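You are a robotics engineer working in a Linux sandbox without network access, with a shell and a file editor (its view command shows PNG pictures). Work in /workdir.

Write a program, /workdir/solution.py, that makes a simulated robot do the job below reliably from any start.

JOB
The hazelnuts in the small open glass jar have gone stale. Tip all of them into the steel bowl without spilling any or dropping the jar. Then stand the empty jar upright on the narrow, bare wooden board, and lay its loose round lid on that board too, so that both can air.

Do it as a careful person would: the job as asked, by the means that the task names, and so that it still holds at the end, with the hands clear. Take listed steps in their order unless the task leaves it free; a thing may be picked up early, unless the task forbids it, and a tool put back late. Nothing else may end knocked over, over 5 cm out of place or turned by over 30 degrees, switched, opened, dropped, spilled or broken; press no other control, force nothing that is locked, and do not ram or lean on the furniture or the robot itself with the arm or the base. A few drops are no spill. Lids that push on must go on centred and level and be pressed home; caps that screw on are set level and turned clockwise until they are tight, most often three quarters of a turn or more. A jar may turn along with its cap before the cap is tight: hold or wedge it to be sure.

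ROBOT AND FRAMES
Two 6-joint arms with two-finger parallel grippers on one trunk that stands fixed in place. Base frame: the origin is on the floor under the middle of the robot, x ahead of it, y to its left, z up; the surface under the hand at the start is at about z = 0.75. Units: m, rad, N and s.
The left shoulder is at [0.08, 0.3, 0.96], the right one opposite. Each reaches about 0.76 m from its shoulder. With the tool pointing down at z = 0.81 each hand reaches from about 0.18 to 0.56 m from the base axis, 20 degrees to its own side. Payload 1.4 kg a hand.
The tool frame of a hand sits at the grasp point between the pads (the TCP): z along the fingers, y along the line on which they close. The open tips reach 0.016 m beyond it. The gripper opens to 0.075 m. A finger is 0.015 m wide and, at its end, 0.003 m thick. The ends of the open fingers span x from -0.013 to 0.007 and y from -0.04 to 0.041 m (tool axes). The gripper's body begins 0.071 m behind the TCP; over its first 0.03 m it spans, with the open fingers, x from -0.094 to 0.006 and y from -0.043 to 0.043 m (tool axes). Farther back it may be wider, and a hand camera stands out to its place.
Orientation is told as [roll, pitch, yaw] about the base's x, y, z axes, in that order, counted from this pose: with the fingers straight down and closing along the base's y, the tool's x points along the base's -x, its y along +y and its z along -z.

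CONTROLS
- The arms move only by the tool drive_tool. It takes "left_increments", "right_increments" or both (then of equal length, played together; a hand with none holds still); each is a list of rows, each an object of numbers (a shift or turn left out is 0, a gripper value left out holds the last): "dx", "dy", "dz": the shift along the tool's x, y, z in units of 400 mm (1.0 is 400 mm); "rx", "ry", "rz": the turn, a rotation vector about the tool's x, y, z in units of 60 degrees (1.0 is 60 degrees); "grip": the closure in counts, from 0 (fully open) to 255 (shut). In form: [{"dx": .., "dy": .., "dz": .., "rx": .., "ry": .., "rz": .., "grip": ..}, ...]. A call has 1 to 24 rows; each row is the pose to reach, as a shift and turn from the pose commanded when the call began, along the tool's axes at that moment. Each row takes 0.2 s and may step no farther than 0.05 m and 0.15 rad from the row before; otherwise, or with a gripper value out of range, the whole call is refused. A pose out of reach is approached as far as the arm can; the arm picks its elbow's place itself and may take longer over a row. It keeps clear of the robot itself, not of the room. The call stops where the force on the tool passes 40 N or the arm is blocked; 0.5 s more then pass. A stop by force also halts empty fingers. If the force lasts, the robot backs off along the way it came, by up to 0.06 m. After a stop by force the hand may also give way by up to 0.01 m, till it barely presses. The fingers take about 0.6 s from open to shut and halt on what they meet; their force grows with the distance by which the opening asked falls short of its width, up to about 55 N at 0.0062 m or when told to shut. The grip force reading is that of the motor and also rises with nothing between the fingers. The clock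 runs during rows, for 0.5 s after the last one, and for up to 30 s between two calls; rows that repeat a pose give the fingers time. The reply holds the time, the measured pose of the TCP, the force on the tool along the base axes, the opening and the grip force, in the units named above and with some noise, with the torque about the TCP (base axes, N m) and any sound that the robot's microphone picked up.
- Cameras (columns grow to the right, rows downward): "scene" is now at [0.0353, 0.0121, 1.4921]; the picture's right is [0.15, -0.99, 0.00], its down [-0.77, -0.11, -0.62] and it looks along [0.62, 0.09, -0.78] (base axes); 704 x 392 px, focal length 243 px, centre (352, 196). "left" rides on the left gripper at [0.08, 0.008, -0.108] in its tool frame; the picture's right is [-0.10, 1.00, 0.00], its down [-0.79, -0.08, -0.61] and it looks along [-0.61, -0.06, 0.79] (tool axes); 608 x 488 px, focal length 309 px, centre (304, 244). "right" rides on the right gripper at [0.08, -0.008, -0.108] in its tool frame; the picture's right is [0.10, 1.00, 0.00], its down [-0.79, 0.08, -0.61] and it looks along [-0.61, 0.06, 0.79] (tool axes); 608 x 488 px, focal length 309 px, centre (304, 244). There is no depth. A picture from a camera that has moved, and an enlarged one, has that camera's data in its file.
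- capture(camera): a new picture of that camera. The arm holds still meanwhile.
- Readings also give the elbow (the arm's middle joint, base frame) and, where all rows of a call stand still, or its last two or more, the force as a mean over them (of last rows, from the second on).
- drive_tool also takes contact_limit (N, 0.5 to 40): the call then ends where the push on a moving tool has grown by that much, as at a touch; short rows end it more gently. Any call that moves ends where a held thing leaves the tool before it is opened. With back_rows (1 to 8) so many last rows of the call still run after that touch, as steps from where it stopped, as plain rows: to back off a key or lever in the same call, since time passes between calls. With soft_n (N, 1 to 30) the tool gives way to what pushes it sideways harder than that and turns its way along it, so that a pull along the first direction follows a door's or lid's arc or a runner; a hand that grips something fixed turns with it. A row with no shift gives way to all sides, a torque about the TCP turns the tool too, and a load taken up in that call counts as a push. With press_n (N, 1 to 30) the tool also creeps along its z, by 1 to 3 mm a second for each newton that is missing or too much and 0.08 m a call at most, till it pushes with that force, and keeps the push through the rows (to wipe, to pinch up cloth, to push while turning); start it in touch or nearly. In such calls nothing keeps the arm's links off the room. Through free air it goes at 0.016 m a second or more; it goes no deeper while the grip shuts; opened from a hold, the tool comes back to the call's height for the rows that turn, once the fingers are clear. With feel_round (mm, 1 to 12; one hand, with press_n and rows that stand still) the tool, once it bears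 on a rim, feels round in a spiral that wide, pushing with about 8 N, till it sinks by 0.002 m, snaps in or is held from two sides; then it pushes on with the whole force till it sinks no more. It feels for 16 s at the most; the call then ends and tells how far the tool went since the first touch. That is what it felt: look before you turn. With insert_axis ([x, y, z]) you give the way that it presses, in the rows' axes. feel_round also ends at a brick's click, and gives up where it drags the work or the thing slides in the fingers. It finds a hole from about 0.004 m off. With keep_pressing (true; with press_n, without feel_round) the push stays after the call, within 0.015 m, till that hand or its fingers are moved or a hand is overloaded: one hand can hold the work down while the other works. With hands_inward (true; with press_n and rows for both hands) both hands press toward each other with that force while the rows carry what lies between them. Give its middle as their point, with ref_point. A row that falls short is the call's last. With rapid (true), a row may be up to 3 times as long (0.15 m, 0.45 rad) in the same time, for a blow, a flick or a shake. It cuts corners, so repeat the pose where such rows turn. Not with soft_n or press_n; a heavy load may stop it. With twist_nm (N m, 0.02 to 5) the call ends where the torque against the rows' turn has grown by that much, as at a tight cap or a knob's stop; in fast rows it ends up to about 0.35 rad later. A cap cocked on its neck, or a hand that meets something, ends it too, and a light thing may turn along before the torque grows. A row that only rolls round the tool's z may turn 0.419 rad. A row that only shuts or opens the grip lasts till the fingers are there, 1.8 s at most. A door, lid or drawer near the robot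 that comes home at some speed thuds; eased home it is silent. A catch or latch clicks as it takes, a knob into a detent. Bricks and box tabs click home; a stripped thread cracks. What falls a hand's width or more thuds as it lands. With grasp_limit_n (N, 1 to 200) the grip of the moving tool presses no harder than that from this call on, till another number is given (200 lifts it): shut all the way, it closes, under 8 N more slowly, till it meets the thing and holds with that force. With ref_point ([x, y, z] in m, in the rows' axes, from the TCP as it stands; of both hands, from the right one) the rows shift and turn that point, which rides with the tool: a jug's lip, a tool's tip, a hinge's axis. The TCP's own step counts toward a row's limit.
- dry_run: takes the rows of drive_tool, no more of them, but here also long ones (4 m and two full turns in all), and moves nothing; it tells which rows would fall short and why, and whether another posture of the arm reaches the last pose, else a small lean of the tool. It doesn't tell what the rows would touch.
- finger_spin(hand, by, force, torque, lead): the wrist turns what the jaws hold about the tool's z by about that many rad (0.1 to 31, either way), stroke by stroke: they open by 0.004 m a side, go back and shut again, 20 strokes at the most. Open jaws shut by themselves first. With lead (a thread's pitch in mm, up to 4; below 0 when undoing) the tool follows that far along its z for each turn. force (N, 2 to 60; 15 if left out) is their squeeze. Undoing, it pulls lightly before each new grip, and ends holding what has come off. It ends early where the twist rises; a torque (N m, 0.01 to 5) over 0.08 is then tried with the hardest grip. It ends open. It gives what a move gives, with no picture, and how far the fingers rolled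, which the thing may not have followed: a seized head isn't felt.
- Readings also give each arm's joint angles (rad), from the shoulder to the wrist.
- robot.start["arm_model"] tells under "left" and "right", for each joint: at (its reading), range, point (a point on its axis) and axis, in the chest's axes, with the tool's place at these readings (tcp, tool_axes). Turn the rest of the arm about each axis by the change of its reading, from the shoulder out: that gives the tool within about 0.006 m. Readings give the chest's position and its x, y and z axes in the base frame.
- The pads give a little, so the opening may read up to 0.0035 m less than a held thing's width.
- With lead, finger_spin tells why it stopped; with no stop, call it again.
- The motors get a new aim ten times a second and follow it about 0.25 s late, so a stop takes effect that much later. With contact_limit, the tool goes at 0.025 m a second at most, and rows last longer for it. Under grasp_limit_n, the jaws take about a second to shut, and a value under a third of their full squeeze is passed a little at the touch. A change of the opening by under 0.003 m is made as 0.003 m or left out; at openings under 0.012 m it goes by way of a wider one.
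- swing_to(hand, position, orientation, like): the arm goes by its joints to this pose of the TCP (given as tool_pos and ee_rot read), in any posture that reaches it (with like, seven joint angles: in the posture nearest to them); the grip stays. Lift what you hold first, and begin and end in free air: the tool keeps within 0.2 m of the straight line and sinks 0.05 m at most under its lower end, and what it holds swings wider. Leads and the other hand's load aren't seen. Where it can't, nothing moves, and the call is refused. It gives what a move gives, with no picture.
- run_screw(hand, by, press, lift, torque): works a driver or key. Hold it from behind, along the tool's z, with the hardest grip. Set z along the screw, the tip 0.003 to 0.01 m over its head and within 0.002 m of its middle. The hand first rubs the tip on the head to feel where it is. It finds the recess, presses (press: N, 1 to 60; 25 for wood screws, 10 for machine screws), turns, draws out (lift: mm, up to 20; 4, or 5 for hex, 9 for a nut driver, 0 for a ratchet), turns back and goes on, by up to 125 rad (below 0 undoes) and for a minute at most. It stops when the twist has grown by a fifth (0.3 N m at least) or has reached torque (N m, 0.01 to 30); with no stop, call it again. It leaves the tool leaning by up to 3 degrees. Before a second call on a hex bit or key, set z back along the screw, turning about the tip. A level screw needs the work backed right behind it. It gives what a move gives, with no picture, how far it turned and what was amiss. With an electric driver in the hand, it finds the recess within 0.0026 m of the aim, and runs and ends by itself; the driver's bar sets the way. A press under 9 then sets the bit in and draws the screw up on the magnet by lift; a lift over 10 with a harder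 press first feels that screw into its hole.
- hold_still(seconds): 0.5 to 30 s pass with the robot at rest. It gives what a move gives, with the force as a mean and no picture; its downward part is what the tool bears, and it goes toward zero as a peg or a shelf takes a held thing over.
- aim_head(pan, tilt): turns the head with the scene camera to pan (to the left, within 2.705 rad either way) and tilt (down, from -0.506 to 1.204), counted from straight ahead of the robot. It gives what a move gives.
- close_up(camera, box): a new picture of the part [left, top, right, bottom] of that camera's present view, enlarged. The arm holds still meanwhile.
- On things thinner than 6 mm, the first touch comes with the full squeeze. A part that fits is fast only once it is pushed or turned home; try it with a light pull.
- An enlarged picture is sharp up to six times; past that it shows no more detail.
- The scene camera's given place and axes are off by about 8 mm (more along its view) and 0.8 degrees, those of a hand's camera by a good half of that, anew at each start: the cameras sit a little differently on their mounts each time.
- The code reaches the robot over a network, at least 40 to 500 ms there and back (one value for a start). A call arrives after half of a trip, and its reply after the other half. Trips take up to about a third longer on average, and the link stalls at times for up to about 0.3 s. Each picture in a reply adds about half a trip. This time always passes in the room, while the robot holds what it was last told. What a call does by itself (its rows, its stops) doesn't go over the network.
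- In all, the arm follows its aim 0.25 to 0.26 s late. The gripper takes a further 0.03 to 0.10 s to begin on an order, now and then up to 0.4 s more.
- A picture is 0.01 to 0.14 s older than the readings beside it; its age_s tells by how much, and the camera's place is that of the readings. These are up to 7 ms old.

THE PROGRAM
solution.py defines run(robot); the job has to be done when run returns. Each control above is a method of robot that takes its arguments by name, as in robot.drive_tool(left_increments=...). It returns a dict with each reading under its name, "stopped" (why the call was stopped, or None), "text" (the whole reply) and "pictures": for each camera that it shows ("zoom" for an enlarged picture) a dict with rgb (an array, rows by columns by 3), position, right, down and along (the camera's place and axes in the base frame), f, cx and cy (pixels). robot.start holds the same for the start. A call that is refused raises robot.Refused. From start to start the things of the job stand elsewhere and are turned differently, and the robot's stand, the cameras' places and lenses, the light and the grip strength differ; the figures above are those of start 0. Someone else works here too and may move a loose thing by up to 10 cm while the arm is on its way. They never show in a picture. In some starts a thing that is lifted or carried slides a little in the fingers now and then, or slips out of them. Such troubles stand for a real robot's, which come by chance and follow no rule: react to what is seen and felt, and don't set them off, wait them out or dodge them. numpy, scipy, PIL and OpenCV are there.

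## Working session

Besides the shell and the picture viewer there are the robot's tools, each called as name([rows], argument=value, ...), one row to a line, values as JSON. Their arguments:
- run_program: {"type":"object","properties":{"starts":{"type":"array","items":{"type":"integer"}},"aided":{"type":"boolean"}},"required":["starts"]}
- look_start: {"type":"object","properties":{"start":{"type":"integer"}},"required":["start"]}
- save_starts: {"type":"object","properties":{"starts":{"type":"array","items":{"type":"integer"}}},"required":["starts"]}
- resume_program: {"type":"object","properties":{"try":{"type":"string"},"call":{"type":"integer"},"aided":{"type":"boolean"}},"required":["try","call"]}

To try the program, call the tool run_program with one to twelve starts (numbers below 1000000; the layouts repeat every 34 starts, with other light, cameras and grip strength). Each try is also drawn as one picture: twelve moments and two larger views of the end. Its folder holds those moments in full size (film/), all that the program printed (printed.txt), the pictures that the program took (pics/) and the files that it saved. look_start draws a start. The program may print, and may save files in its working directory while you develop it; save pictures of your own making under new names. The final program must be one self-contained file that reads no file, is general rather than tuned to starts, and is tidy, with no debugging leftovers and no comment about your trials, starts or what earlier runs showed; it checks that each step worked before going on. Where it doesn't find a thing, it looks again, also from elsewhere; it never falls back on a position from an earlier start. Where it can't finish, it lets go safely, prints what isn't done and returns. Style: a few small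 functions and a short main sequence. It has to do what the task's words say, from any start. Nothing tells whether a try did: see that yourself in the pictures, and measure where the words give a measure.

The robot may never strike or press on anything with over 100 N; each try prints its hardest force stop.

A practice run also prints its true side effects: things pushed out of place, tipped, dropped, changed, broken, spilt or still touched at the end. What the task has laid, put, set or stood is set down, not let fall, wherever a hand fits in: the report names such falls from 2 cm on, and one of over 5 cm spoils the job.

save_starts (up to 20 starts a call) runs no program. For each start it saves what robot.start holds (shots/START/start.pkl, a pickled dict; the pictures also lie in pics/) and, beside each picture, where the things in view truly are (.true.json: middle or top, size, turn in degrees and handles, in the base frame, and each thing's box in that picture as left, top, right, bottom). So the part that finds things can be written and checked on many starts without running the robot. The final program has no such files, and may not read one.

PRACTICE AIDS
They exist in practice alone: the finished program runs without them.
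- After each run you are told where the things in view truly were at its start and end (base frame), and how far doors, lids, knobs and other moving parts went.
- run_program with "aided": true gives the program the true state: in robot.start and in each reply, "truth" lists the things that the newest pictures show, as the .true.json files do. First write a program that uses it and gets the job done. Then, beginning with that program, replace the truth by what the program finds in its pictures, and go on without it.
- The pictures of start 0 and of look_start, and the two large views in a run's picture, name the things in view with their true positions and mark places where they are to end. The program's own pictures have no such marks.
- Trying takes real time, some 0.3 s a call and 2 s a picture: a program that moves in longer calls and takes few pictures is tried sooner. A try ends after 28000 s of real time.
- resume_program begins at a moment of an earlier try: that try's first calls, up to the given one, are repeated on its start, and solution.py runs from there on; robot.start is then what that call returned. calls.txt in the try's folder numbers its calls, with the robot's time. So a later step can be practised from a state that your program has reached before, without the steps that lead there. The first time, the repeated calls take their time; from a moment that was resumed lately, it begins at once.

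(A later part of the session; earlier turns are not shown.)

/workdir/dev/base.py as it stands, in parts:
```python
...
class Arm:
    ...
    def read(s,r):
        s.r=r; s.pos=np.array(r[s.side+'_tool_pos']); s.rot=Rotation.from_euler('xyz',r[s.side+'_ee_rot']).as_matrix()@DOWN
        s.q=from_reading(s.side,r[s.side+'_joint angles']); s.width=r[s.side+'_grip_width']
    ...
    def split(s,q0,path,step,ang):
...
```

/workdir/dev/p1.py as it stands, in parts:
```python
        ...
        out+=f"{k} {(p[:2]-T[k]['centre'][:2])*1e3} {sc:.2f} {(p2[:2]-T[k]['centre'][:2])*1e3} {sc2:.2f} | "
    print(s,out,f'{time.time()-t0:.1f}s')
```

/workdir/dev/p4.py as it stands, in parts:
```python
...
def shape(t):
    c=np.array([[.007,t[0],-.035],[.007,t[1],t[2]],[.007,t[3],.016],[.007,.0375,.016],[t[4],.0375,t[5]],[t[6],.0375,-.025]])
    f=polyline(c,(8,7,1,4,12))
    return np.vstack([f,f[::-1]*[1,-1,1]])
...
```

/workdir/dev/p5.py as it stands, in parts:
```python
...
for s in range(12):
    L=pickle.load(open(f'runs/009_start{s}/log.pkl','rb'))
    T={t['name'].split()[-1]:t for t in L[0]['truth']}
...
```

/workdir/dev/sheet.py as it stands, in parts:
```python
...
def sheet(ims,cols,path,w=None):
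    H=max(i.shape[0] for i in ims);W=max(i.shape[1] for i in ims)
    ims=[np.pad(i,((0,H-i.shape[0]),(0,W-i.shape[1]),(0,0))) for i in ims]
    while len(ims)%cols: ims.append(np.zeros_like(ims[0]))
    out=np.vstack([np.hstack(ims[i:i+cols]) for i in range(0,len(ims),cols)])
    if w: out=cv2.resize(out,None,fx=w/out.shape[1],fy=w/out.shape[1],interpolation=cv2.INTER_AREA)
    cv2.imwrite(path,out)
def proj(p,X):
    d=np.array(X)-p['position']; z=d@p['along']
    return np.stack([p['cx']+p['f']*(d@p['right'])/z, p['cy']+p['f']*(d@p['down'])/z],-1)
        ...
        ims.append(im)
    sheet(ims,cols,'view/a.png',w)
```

```bash
mkdir -p /workdir/src && cd /workdir && cat > src/a_model.py <<'E'
"""Tips the hazelnuts into the steel bowl, then puts the jar and its lid on the bare board."""
from collections import namedtuple

import cv2
import numpy as np
from scipy.optimize import least_squares
from scipy.spatial.transform import Rotation

X, Y, UP = np.eye(3)
RNG = np.random.default_rng(0)


class Mishap(Exception):
    """A step did not work out."""


# ---------------------------------------------------------------- geometry

def turn(axis, angle=1.0):
    vec = np.asarray(axis, float) * np.asarray(angle, float)[..., None]
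    return Rotation.from_rotvec(vec.reshape(-1, 3)).as_matrix().reshape(vec.shape[:-1] + (3, 3))


def rotvec(rot):
    return Rotation.from_matrix(rot).as_rotvec()


def heading(angle):
    return np.stack([np.cos(angle), np.sin(angle), np.zeros_like(angle)], -1)


def unit(vec):
    return vec / np.linalg.norm(vec, axis=-1, keepdims=True)


def place(pos, rot, points):
    return pos[..., None, :] + points @ np.swapaxes(rot, -1, -2)


def circle(radius, z=0.0):
    return radius * heading(np.linspace(0, 2 * np.pi, 37)) + UP * z


def polyline(corners, counts):
    sides = [np.linspace(a, b, n, endpoint=False) for a, b, n in zip(corners, corners[1:], counts)]
    return np.vstack(sides + [corners[-1]])


# ---------------------------------------------------------------- the things

# outline: the edges by which a thing is known, `level` above its foot; tone: > 0 if it is grey inside them;
# faintest: the lowest match that counts as seeing it.
Thing = namedtuple('Thing', 'outline level tone faintest radius height')
TABLE = 0.75
BOWL = Thing(circle(0.104), 0.101, 0.5, 0.2, 0.104, 0.101)
LID = Thing(circle(0.0286), 0.015, 0.5, 0.3, 0.029, 0.015)
JAR = Thing(np.vstack([circle(0.0288), circle(0.0255, 0.0012)]), 0.1, -0.3, 0.22, 0.034, 0.114)
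BOARD = Thing(polyline(np.array([(1, 1, 0), (-1, 1, 0), (-1, -1, 0), (1, -1, 0), (1, 1, 0)]) * [0.118, 0.049, 0],
                       (14, 10, 14, 10)), 0.011, -0.5, 0.2, 0.06, 0.012)
THINGS = {'bowl': BOWL, 'lid': LID, 'jar': JAR, 'board': BOARD}
BOARD_HALF = np.array([0.12, 0.05])
MOUTH = 0.024

# pinch: height of the grip above the foot; depth: its place along the fingers; weight in N;
# dips: slopes of the fingers in degrees, each with a cost; hull: spheres (height, radius) round the thing.
Handling = namedtuple('Handling', 'pinch depth weight dips hull')
HANDLING = {'jar': Handling(0.065, -0.002, 3.3, {55: 0, 42: 0.2, 32: 0.5, 25: 1},
                            ((0.03, 0.038), (0.07, 0.038), (0.1, 0.031))),
            'lid': Handling(0.0125, 0.007, 0.2, {75: 0, 60: 0.1, 50: 0.3, 43: 0.8}, ((0.015, 0.03),))}
POURING_DIP = 147  # past the vertical: the camera is on top and looks into the jar


# ---------------------------------------------------------------- the arm's model

DOWN = np.diag([-1.0, 1.0, -1.0])
ROOT = {'left': np.array([0.06, 0.3, 0.96]), 'right': np.array([0.06, -0.3, 0.96])}
MIRROR = {'left': np.array([-1, 1, 1, 1, -1, -1]), 'right': np.ones(6)}
ZERO = np.array([0, 0, 0, 0, np.pi / 2, 0])
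PARKED = {'left': np.array([1.2, -0.45, 1.9, 1.0, 0, 0]), 'right': np.array([-1.2, -0.45, 1.9, 1.0, 0, 0])}
SHOULDER, UPPER, FORE, SKEW, WRIST = 0.02, 0.264, 0.2522, 0.24, 0.074
HAND = np.array([0.044, 0.0, 0.1663])
LOW = np.array([-2.58, -1.536, SKEW, -1.536, -1.536, -2.059])
HIGH = np.array([2.58, 2.059, 3.054, 1.536, 1.536, 2.059])
STIFFNESS = np.array([80, 80, 80, 10, 10, 10])
FRICTION = np.array([0.002, 0.011, 0.008, 0.007, 0.003, 0.003])
DECK = np.array([0.16, 0.42, 0.89])  # front, side and top of the robot's own platform
HULL = np.array([(x, s * y, z, r) for x, y, z, r in ((-0.003, 0.039, 0.008, 0.01), (-0.012, 0.042, -0.025, 0.016),
                                                     (-0.02, 0.05, -0.065, 0.024), (-0.075, 0.055, -0.082, 0.022))
                 for s in (1, -1)]
                + [(-0.075, 0, -0.09, 0.026), (-0.044, 0, -0.12, 0.035), (-0.044, 0, -0.166, 0.04),
                   (0, 0, -0.125, 0.015), (0.04, 0, -0.122, 0.012), (0.085, 0, -0.115, 0.02)])
FINGER = polyline([(0.0054, 0.0553, -0.0356), (0.0054, 0.0452, -0.0103), (0.0054, 0.0405, 0.0154),
                   (0.0054, 0.0375, 0.0154), (-0.007, 0.0375, 0.0127), (-0.0343, 0.0375, -0.0256)], (8, 7, 1, 4, 12))
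FINGERS = np.vstack([FINGER, FINGER[::-1] * [1, -1, 1]])


def attitude(yaw, dip):
    return turn(UP, yaw) @ turn(Y, np.radians(dip - 90)) @ DOWN


def forward(side, q):
    """The tool's position and axes, and points along the arm, at joint angles q."""
    swing = turn(UP, q[..., 0])
    elbow = ROOT[side] + swing @ X * SHOULDER + swing @ turn(Y, q[..., 1]) @ UP * UPPER
    knuckle = elbow + swing @ turn(Y, q[..., 1] + q[..., 2] - SKEW) @ UP * FORE
    link = swing @ turn(Y, q[..., 1:4].sum(-1))
    wrist = knuckle + link @ UP * WRIST
    rot = link @ turn(X, q[..., 4]) @ turn(UP, q[..., 5])
    return wrist + rot @ HAND, rot, np.stack([elbow, (elbow + knuckle) / 2, knuckle, wrist - link @ X * 0.06], -2)


def inverse(side, pos, rot):
    """Joint angles for a pose of the tool, and how far they stay within their limits (below 0: out of reach)."""
    wrist = pos - rot @ HAND - ROOT[side]
    swing = np.arctan2(wrist[..., 1], wrist[..., 0])
    m = turn(UP, -swing) @ rot
    pitch = np.arctan2(m[..., 0, 2], m[..., 2, 2]) % (2 * np.pi)
    out = np.hypot(wrist[..., 0], wrist[..., 1]) - SHOULDER - WRIST * np.sin(pitch)
    up = wrist[..., 2] - WRIST * np.cos(pitch)
    span = np.hypot(out, up)
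    bend = np.arccos(np.clip((span ** 2 - UPPER ** 2 - FORE ** 2) / (2 * UPPER * FORE), -1, 1))
    lift = np.arctan2(out, up) - np.arctan2(FORE * np.sin(bend), UPPER + FORE * np.cos(bend))
    q = np.stack([swing, lift, bend + SKEW, pitch - lift - bend - SKEW,
                  -np.arcsin(np.clip(m[..., 1, 2], -1, 1)), np.arctan2(m[..., 1, 0], m[..., 1, 1])], -1)
    slack = np.minimum(q - LOW, HIGH - q)
    slack[..., 2] = np.minimum(HIGH[2] - q[..., 2], (UPPER + FORE - span) * 10)
    return q, slack.min(-1)


def clearance(side, q, obstacles, hull=HULL):
    """The gap between the arm and the table, the deck or upright cylinders (x, y, radius, top)."""
    pos, rot, links = forward(side, q)
    centres = np.concatenate([place(pos, rot, hull[:, :3]), links], -2)
    gap = np.minimum(centres[..., 2] - TABLE, np.linalg.norm(np.maximum(abs(centres) - DECK, 0), axis=-1))
    gap[..., :2] += 0.02  # the fingertips may go down to the table
    for x, y, radius, top in obstacles:
        aside = np.hypot(centres[..., 0] - x, centres[..., 1] - y) - radius
        gap = np.minimum(gap, np.hypot(np.maximum(aside, 0), np.maximum(centres[..., 2] - top, 0)))
    return (gap - np.r_[hull[:, 3], [0.042] * 4]).min(-1)


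def raised(side, q, level):
    """The posture q with the shoulder lifted until the tool is about at `level`."""
    pos, _, links = forward(side, q)
    angle = max(level - pos[2], 0) / np.linalg.norm(links[2] - ROOT[side])
    return np.clip(q + angle * np.array([0, -1, 0, 1, 0, 0]), LOW + 0.05, HIGH - 0.05)


E
cat > src/b_see.py <<'E'
# ---------------------------------------------------------------- seeing

class View:
    """A picture with its camera. Places in the picture and the directions of its edges are complex numbers."""

    def __init__(self, picture):
        self.origin = np.array(picture['position'])
        self.axes = np.array([picture['right'], picture['down'], picture['along']])
        self.f, self.centre = picture['f'], complex(picture['cx'], picture['cy'])
        rgb = cv2.GaussianBlur(picture['rgb'].astype(np.float32), (0, 0), 0.8) + 12
        self.warmth = (rgb[..., 0] - rgb[..., 2]) / rgb.max(2)
        self.grey = np.clip((0.38 - self.warmth) / 0.2, 0, 1)
        slopes = [np.gradient(c, axis=1) + 1j * np.gradient(c, axis=0) for c in (np.log(rgb.sum(2)), 1.5 * self.warmth)]
        self.edges = sum(s ** 2 for s in slopes) / (sum(abs(s) ** 2 for s in slopes) + 0.03 ** 2)

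    def move(self, pos, rot):
        self.origin, self.axes = pos + rot @ self.origin, self.axes @ rot.T

    def project(self, points):
        seen = (points - self.origin) @ self.axes.T
        return self.centre + self.f * (seen[..., 0] + 1j * seen[..., 1]) / np.maximum(seen[..., 2], 0.01)

    def sample(self, image, spots, outside=0):
        rows = np.clip(spots.imag + 1, 0, image.shape[0] + 1).astype(int)
        columns = np.clip(spots.real + 1, 0, image.shape[1] + 1).astype(int)
        return np.pad(image, 1, constant_values=outside)[rows, columns]

    def lines(self, sigma):
        """Edges that stand out from the texture round them, blurred by sigma pixels."""
        pair = np.dstack([self.edges.real, self.edges.imag]).astype(np.float32)
        pair = cv2.GaussianBlur(pair, (0, 0), sigma) - cv2.GaussianBlur(pair, (0, 0), 3 * sigma + 3)
        return pair[..., 0] + 1j * pair[..., 1]

    def match(self, lines, outline, tone, poses):
        spots = self.project(place(poses[:, :3], turn(poses[:, 3:]), outline))
        along = np.diff(spots)
        way = np.conj(along / abs(along)) ** 2
        edge = -(self.sample(lines, spots[:, :-1] + along / 2) * way).real.mean(1)
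        grey = self.sample(self.grey, 0.6 * spots[:, ::4] + 0.4 * spots.mean(1, keepdims=True)).mean(1)
        flatness = abs(way.mean(1)) ** 4
        return edge * (1 - flatness) * (1 - abs(tone) * (grey if tone < 0 else 1 - grey))

    def fit(self, outline, tone, guess, spread, count):
        """The pose (position, rotation vector) within guess +- spread at which an outline matches best, and its match."""
        guess, spread = np.array(guess, float), np.array(spread, float)
        pixel = np.linalg.norm(guess[:3] - self.origin) / self.f
        size = np.linalg.norm(outline - outline.mean(0), axis=1).mean()
        poses = guess + spread * RNG.uniform(-1, 1, (count, 6))
        for blur in np.geomspace(0.004, 0.0002, 16):
            lines = self.lines(max(blur / pixel, 1))
            score = np.concatenate([self.match(lines, outline, tone, part)
                                    for part in np.array_split(poses, len(poses) // 1000)])
            best = poses[np.argsort(-score)[:int(20 + blur * 60000)]]
            a, b, c = best[RNG.integers(len(best), size=(3, 2000))]
            step = (b - c) * RNG.random((2000, 1)) + blur / np.repeat([1, size], 3) * RNG.normal(size=(2000, 6))
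            poses = np.vstack([best, np.clip(a + step * RNG.random((2000, 1)), guess - spread, guess + spread)])
        return best[0], score.max()

    def find(self, thing, foot, reach):
        """The pose of a level thing within `reach` (x, y) of `foot`, and its match."""
        spread = [*reach, 0, 0, 0, 1.7 if thing is BOARD else 0]
        count = int(2000 + np.prod(reach) * (1.5e6 if thing is BOARD else 2e5))
        return self.fit(thing.outline, thing.tone, [*foot + UP * thing.level, 0, 0, 0], spread, count)


E
cat > dev/p9.py <<'E'
import pickle,glob,time,sys
exec(open('src/a_model.py').read());exec(open('src/b_see.py').read())
from sheet import sheet
np.set_printoptions(precision=0,suppress=True,linewidth=170)
def shrink(p,f):
    k=f/p['f'];return dict(p,rgb=cv2.resize(p['rgb'],None,fx=k,fy=k,interpolation=cv2.INTER_AREA),f=f,cx=p['cx']*k,cy=p['cy']*k)
ims=[]
for s in range(12):
    L=pickle.load(open(f'runs/009_start{s}/log.pkl','rb'))
    T={t['name'].split()[-1]:t for t in L[0]['truth']}
    v=View(L[1]['pic']);out='';t0=time.time()
    for k,th in THINGS.items():
        c=np.r_[T[k]['centre'][:2],TABLE]
        p,sc=v.find(th,np.array([.53,0,TABLE]),(.36,.6))
        e=[e for e in L[2:6] if e['tag']==k][0]
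        p2,sc2=View(shrink(e['pic'],750)).find(th,c,(.12,.12))
        w=View(L[1]['pic']);m=np.zeros(w.grey.shape,np.uint8);z=w.project(place(c+UP*th.level,turn(UP,np.radians(T[k]['yaw'])),th.outline*1.25));cv2.fillConvexPoly(m,cv2.convexHull(np.c_[z.real,z.imag].astype(np.int32)),1);w.edges[cv2.dilate(m,np.ones((17,17)))>0]=0
        fs=w.find(th,np.array([.53,0,TABLE]),(.36,.6))[1]
        out+=f"{k} {(p[:2]-c[:2])*1e3} {sc:.2f}/{fs:.2f} {(p2[:2]-c[:2])*1e3} {sc2:.2f} | "
    print(s,out,f'{time.time()-t0:.1f}s')
    grid=np.dstack([*np.mgrid[.16:.84:.004,-.64:.64:.004],np.full((170,320),TABLE)])
    top=v.sample(abs(v.lines(1)),v.project(grid),1)
    room=cv2.distanceTransform((top<.12).astype(np.uint8),cv2.DIST_L2,5)*.004
    im=np.dstack([v.sample(L[1]['pic']['rgb'][...,i],v.project(grid)) for i in(2,1,0)]);im[top>=.12]=(255,0,0);im[room>.06]//=2
    ims.append(im[::-1,::-1])
sheet(ims,4,'view/a.png',1700)
E
python dev/p9.py
```

```text
0 bowl [ 9. -4.] 0.55/0.10 [11. -3.] 0.51 | lid [11.  4.] 0.56/0.31 [10.  3.] 0.50 | jar [11. -0.] 0.48/0.31 [9. 0.] 0.46 | board [9. 3.] 0.39/0.23 [8. 2.] 0.40 |  4.9s
1 bowl [8. 2.] 0.57/0.15 [9. 2.] 0.53 | lid [8. 1.] 0.60/0.38 [8. 1.] 0.53 | jar [12. -1.] 0.46/0.37 [8. 1.] 0.48 | board [8. 0.] 0.39/0.31 [ 8. -1.] 0.40 |  5.1s
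2 bowl [ 2. 13.] 0.43/0.08 [ 4. 15.] 0.38 | lid [3. 4.] 0.57/0.29 [3. 4.] 0.50 | jar [3. 5.] 0.47/0.34 [1. 6.] 0.42 | board [5. 5.] 0.41/0.34 [6. 5.] 0.43 |  5.5s
3 bowl [-9.  6.] 0.51/0.09 [-9.  5.] 0.43 | lid [6. 9.] 0.55/0.30 [6. 9.] 0.45 | jar [-1.  6.] 0.53/0.27 [-2.  6.] 0.45 | board [ 2. 17.] 0.29/0.23 [ 2. 18.] 0.28 |  5.2s
4 bowl [ 2. -3.] 0.52/0.14 [ 2. -2.] 0.48 | lid [-8. -6.] 0.61/0.33 [-8. -6.] 0.56 | jar [-4. -8.] 0.39/0.38 [-6. -5.] 0.43 | board [-5. -7.] 0.39/0.32 [-6. -8.] 0.39 |  4.5s
5 bowl [-9. -8.] 0.55/0.15 [-8. -8.] 0.48 | lid [-8.  0.] 0.59/0.32 [-8.  0.] 0.54 | jar [-5. -5.] 0.46/0.33 [-6. -3.] 0.43 | board [-11.  -3.] 0.30/0.30 [-13.  -3.] 0.32 |  5.5s
6 bowl [22. -1.] 0.51/0.08 [24. -0.] 0.42 | lid [15. -2.] 0.57/0.33 [15. -3.] 0.50 | jar [18. -1.] 0.46/0.34 [16. -1.] 0.42 | board [18. -5.] 0.40/0.33 [19. -5.] 0.34 |  5.2s
7 bowl [-8. 15.] 0.56/0.09 [-7. 16.] 0.51 | lid [-2. 16.] 0.55/0.29 [-3. 16.] 0.48 | jar [-7. 15.] 0.54/0.30 [-7. 16.] 0.50 | board [-4. 20.] 0.42/0.22 [-4. 20.] 0.37 |  5.3s
8 bowl [ -4. -18.] 0.55/0.12 [ -4. -19.] 0.51 | lid [ -5. -14.] 0.62/0.34 [ -4. -14.] 0.55 | jar [ -5. -19.] 0.47/0.36 [ -6. -17.] 0.49 | board [ -7. -16.] 0.42/0.34 [ -8. -17.] 0.38 |  5.4s
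9 bowl [-16.   5.] 0.53/0.13 [-17.   6.] 0.46 | lid [-4.  6.] 0.63/0.37 [-3.  5.] 0.54 | jar [-6. 10.] 0.49/0.36 [-7. 11.] 0.48 | board [ 0. 12.] 0.43/0.29 [-0. 12.] 0.41 |  4.9s
10 bowl [ -6. -10.] 0.57/0.14 [-6. -9.] 0.54 | lid [-6. -8.] 0.59/0.35 [-6. -8.] 0.54 | jar [ -4. -10.] 0.45/0.36 [-6. -8.] 0.50 | board [-6. -8.] 0.39/0.31 [-5. -9.] 0.38 |  4.9s
11 bowl [ 7. -1.] 0.60/0.12 [ 7. -0.] 0.54 | lid [10.  7.] 0.59/0.35 [10.  7.] 0.51 | jar [10.  4.] 0.51/0.32 [9. 4.] 0.45 | board [7. 6.] 0.42/0.28 [6. 7.] 0.40 |  4.9s
```

View /workdir/view/a.png

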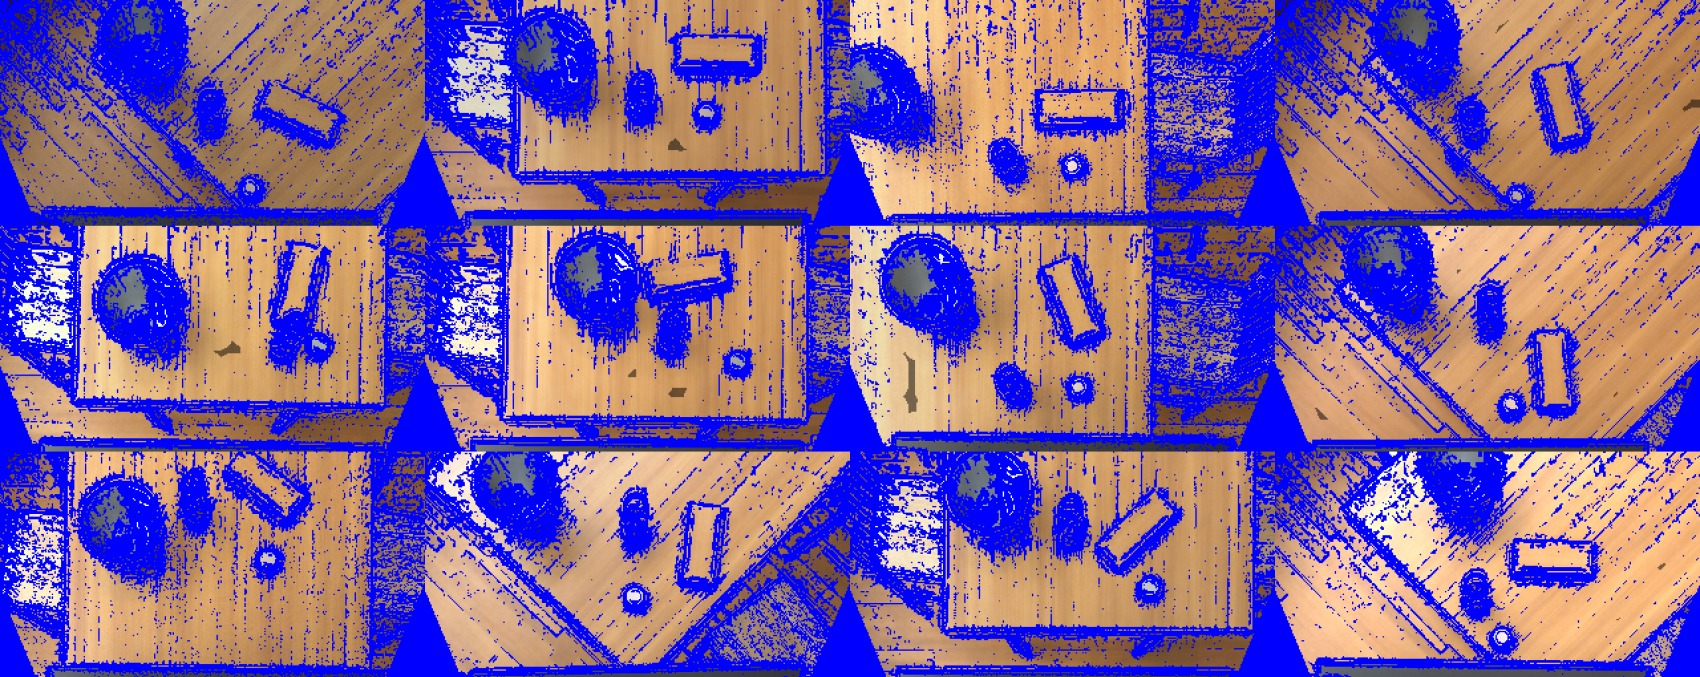

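```bash
cd /workdir && python - <<'E'
import re
s=open('src/b_see.py').read()
s=s.replace("""        edge = -(self.sample(lines, spots[:, :-1] + along / 2) * way).real.mean(1)
""","""        edge = -(self.sample(lines, spots[:, :-1] + along / 2) * way).real
        parts = np.array([part.mean(1) for part in np.array_split(edge, 4, axis=1)])
        edge = parts.mean(0) - 0.6 * parts.std(0)
""")
open('src/b_see.py','w').write(s)
s=open('src/a_model.py').read()
s=s.replace("0.015, 0.5, 0.3","0.015, 0.7, 0.3").replace("0.1, -0.3, 0.22","0.1, -0.7, 0.22").replace("(14, 10, 14, 10)), 0.011, -0.5","(14, 14, 14, 14)), 0.011, -0.7")
open('src/a_model.py','w').write(s)
s=open('dev/p9.py').read()
s=s.replace(".12).astype",".3).astype").replace("top>=.12","top>=.3").replace("    ims.append(im[::-1,::-1])","    ims.append(im[::-1,::-1])\n    if s in(3,5,6,7):\n        im=cv2.cvtColor(e['pic']['rgb'],cv2.COLOR_RGB2BGR)\n        for z in View(e['pic']).project(place(p2[:3],turn(p2[3:]),th.outline)): cv2.circle(im,(int(z.real),int(z.imag)),1,(0,255,0),-1)\n        B.append(im[40:340,180:500])").replace("ims=[]","ims=[];B=[]").replace("sheet(ims,4","sheet(B,4,'view/b.png',1700);sheet(ims,4")
s+="\ncv2.imwrite('view/a.png',np.vstack([cv2.imread('view/a.png'),cv2.imread('view/b.png')]))"
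open('dev/p9.py','w').write(s)
E
python dev/p9.py
```

```text
0 bowl [ 9. -4.] 0.53/0.08 [ 9. -3.] 0.47 | lid [11.  4.] 0.53/0.24 [10.  3.] 0.47 | jar [11.  1.] 0.44/0.21 [9. 0.] 0.42 | board [8. 2.] 0.35/0.16 [8. 2.] 0.37 |  5.2s
1 bowl [8. 2.] 0.54/0.09 [8. 2.] 0.50 | lid [8. 1.] 0.57/0.30 [8. 0.] 0.50 | jar [10. -1.] 0.45/0.25 [9. 1.] 0.45 | board [8. 2.] 0.36/0.17 [ 8. -1.] 0.38 |  5.3s
2 bowl [ 2. 14.] 0.36/0.06 [ 3. 14.] 0.33 | lid [2. 4.] 0.55/0.24 [3. 4.] 0.46 | jar [3. 5.] 0.45/0.25 [1. 6.] 0.41 | board [6. 5.] 0.38/0.17 [6. 5.] 0.40 |  5.7s
3 bowl [-8.  5.] 0.49/0.08 [-8.  5.] 0.38 | lid [7. 9.] 0.52/0.21 [6. 8.] 0.42 | jar [-1.  7.] 0.50/0.25 [-2.  7.] 0.42 | board [-1. 16.] 0.22/0.17 [-2. 17.] 0.21 |  5.6s
4 bowl [ 2. -3.] 0.48/0.09 [ 2. -3.] 0.44 | lid [-9. -5.] 0.58/0.24 [-8. -6.] 0.53 | jar [-4. -8.] 0.32/0.23 [-6. -5.] 0.36 | board [-6. -7.] 0.38/0.18 [-5. -7.] 0.38 |  4.9s
5 bowl [-9. -8.] 0.50/0.11 [-8. -8.] 0.46 | lid [-8.  0.] 0.55/0.25 [-8.  0.] 0.51 | jar [-6. -5.] 0.41/0.25 [-6. -3.] 0.39 | board [-13.  -4.] 0.25/0.18 [-13.  -4.] 0.29 |  5.3s
6 bowl [22. -1.] 0.51/0.06 [24. -1.] 0.38 | lid [15. -2.] 0.54/0.25 [15. -3.] 0.46 | jar [18. -1.] 0.44/0.19 [16. -2.] 0.40 | board [19. -5.] 0.36/0.17 [20. -5.] 0.27 |  5.1s
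7 bowl [-8. 15.] 0.54/0.08 [-7. 16.] 0.48 | lid [-2. 16.] 0.51/0.20 [-3. 16.] 0.44 | jar [-7. 15.] 0.52/0.28 [-7. 17.] 0.48 | board [-4. 20.] 0.39/0.17 [-4. 20.] 0.33 |  5.4s
8 bowl [ -3. -18.] 0.51/0.07 [ -4. -19.] 0.47 | lid [ -5. -14.] 0.58/0.25 [ -4. -15.] 0.52 | jar [ -5. -19.] 0.47/0.26 [ -6. -17.] 0.47 | board [ -9. -17.] 0.37/0.17 [ -8. -17.] 0.35 |  5.4s
9 bowl [-16.   5.] 0.52/0.07 [-17.   6.] 0.44 | lid [-4.  6.] 0.61/0.28 [-3.  6.] 0.51 | jar [-6. 10.] 0.43/0.28 [-7. 11.] 0.41 | board [-0. 12.] 0.40/0.20 [-0. 12.] 0.37 |  5.9s
10 bowl [-8. -9.] 0.53/0.10 [-6. -9.] 0.50 | lid [-6. -8.] 0.56/0.27 [-6. -8.] 0.52 | jar [ -4. -10.] 0.44/0.25 [-6. -8.] 0.47 | board [-5. -9.] 0.35/0.16 [-5. -8.] 0.30 |  5.2s
11 bowl [ 7. -1.] 0.59/0.06 [ 7. -0.] 0.51 | lid [10.  7.] 0.56/0.27 [10.  7.] 0.48 | jar [10.  4.] 0.49/0.24 [9. 4.] 0.43 | board [7. 6.] 0.40/0.17 [6. 6.] 0.37 |  5.7s
```

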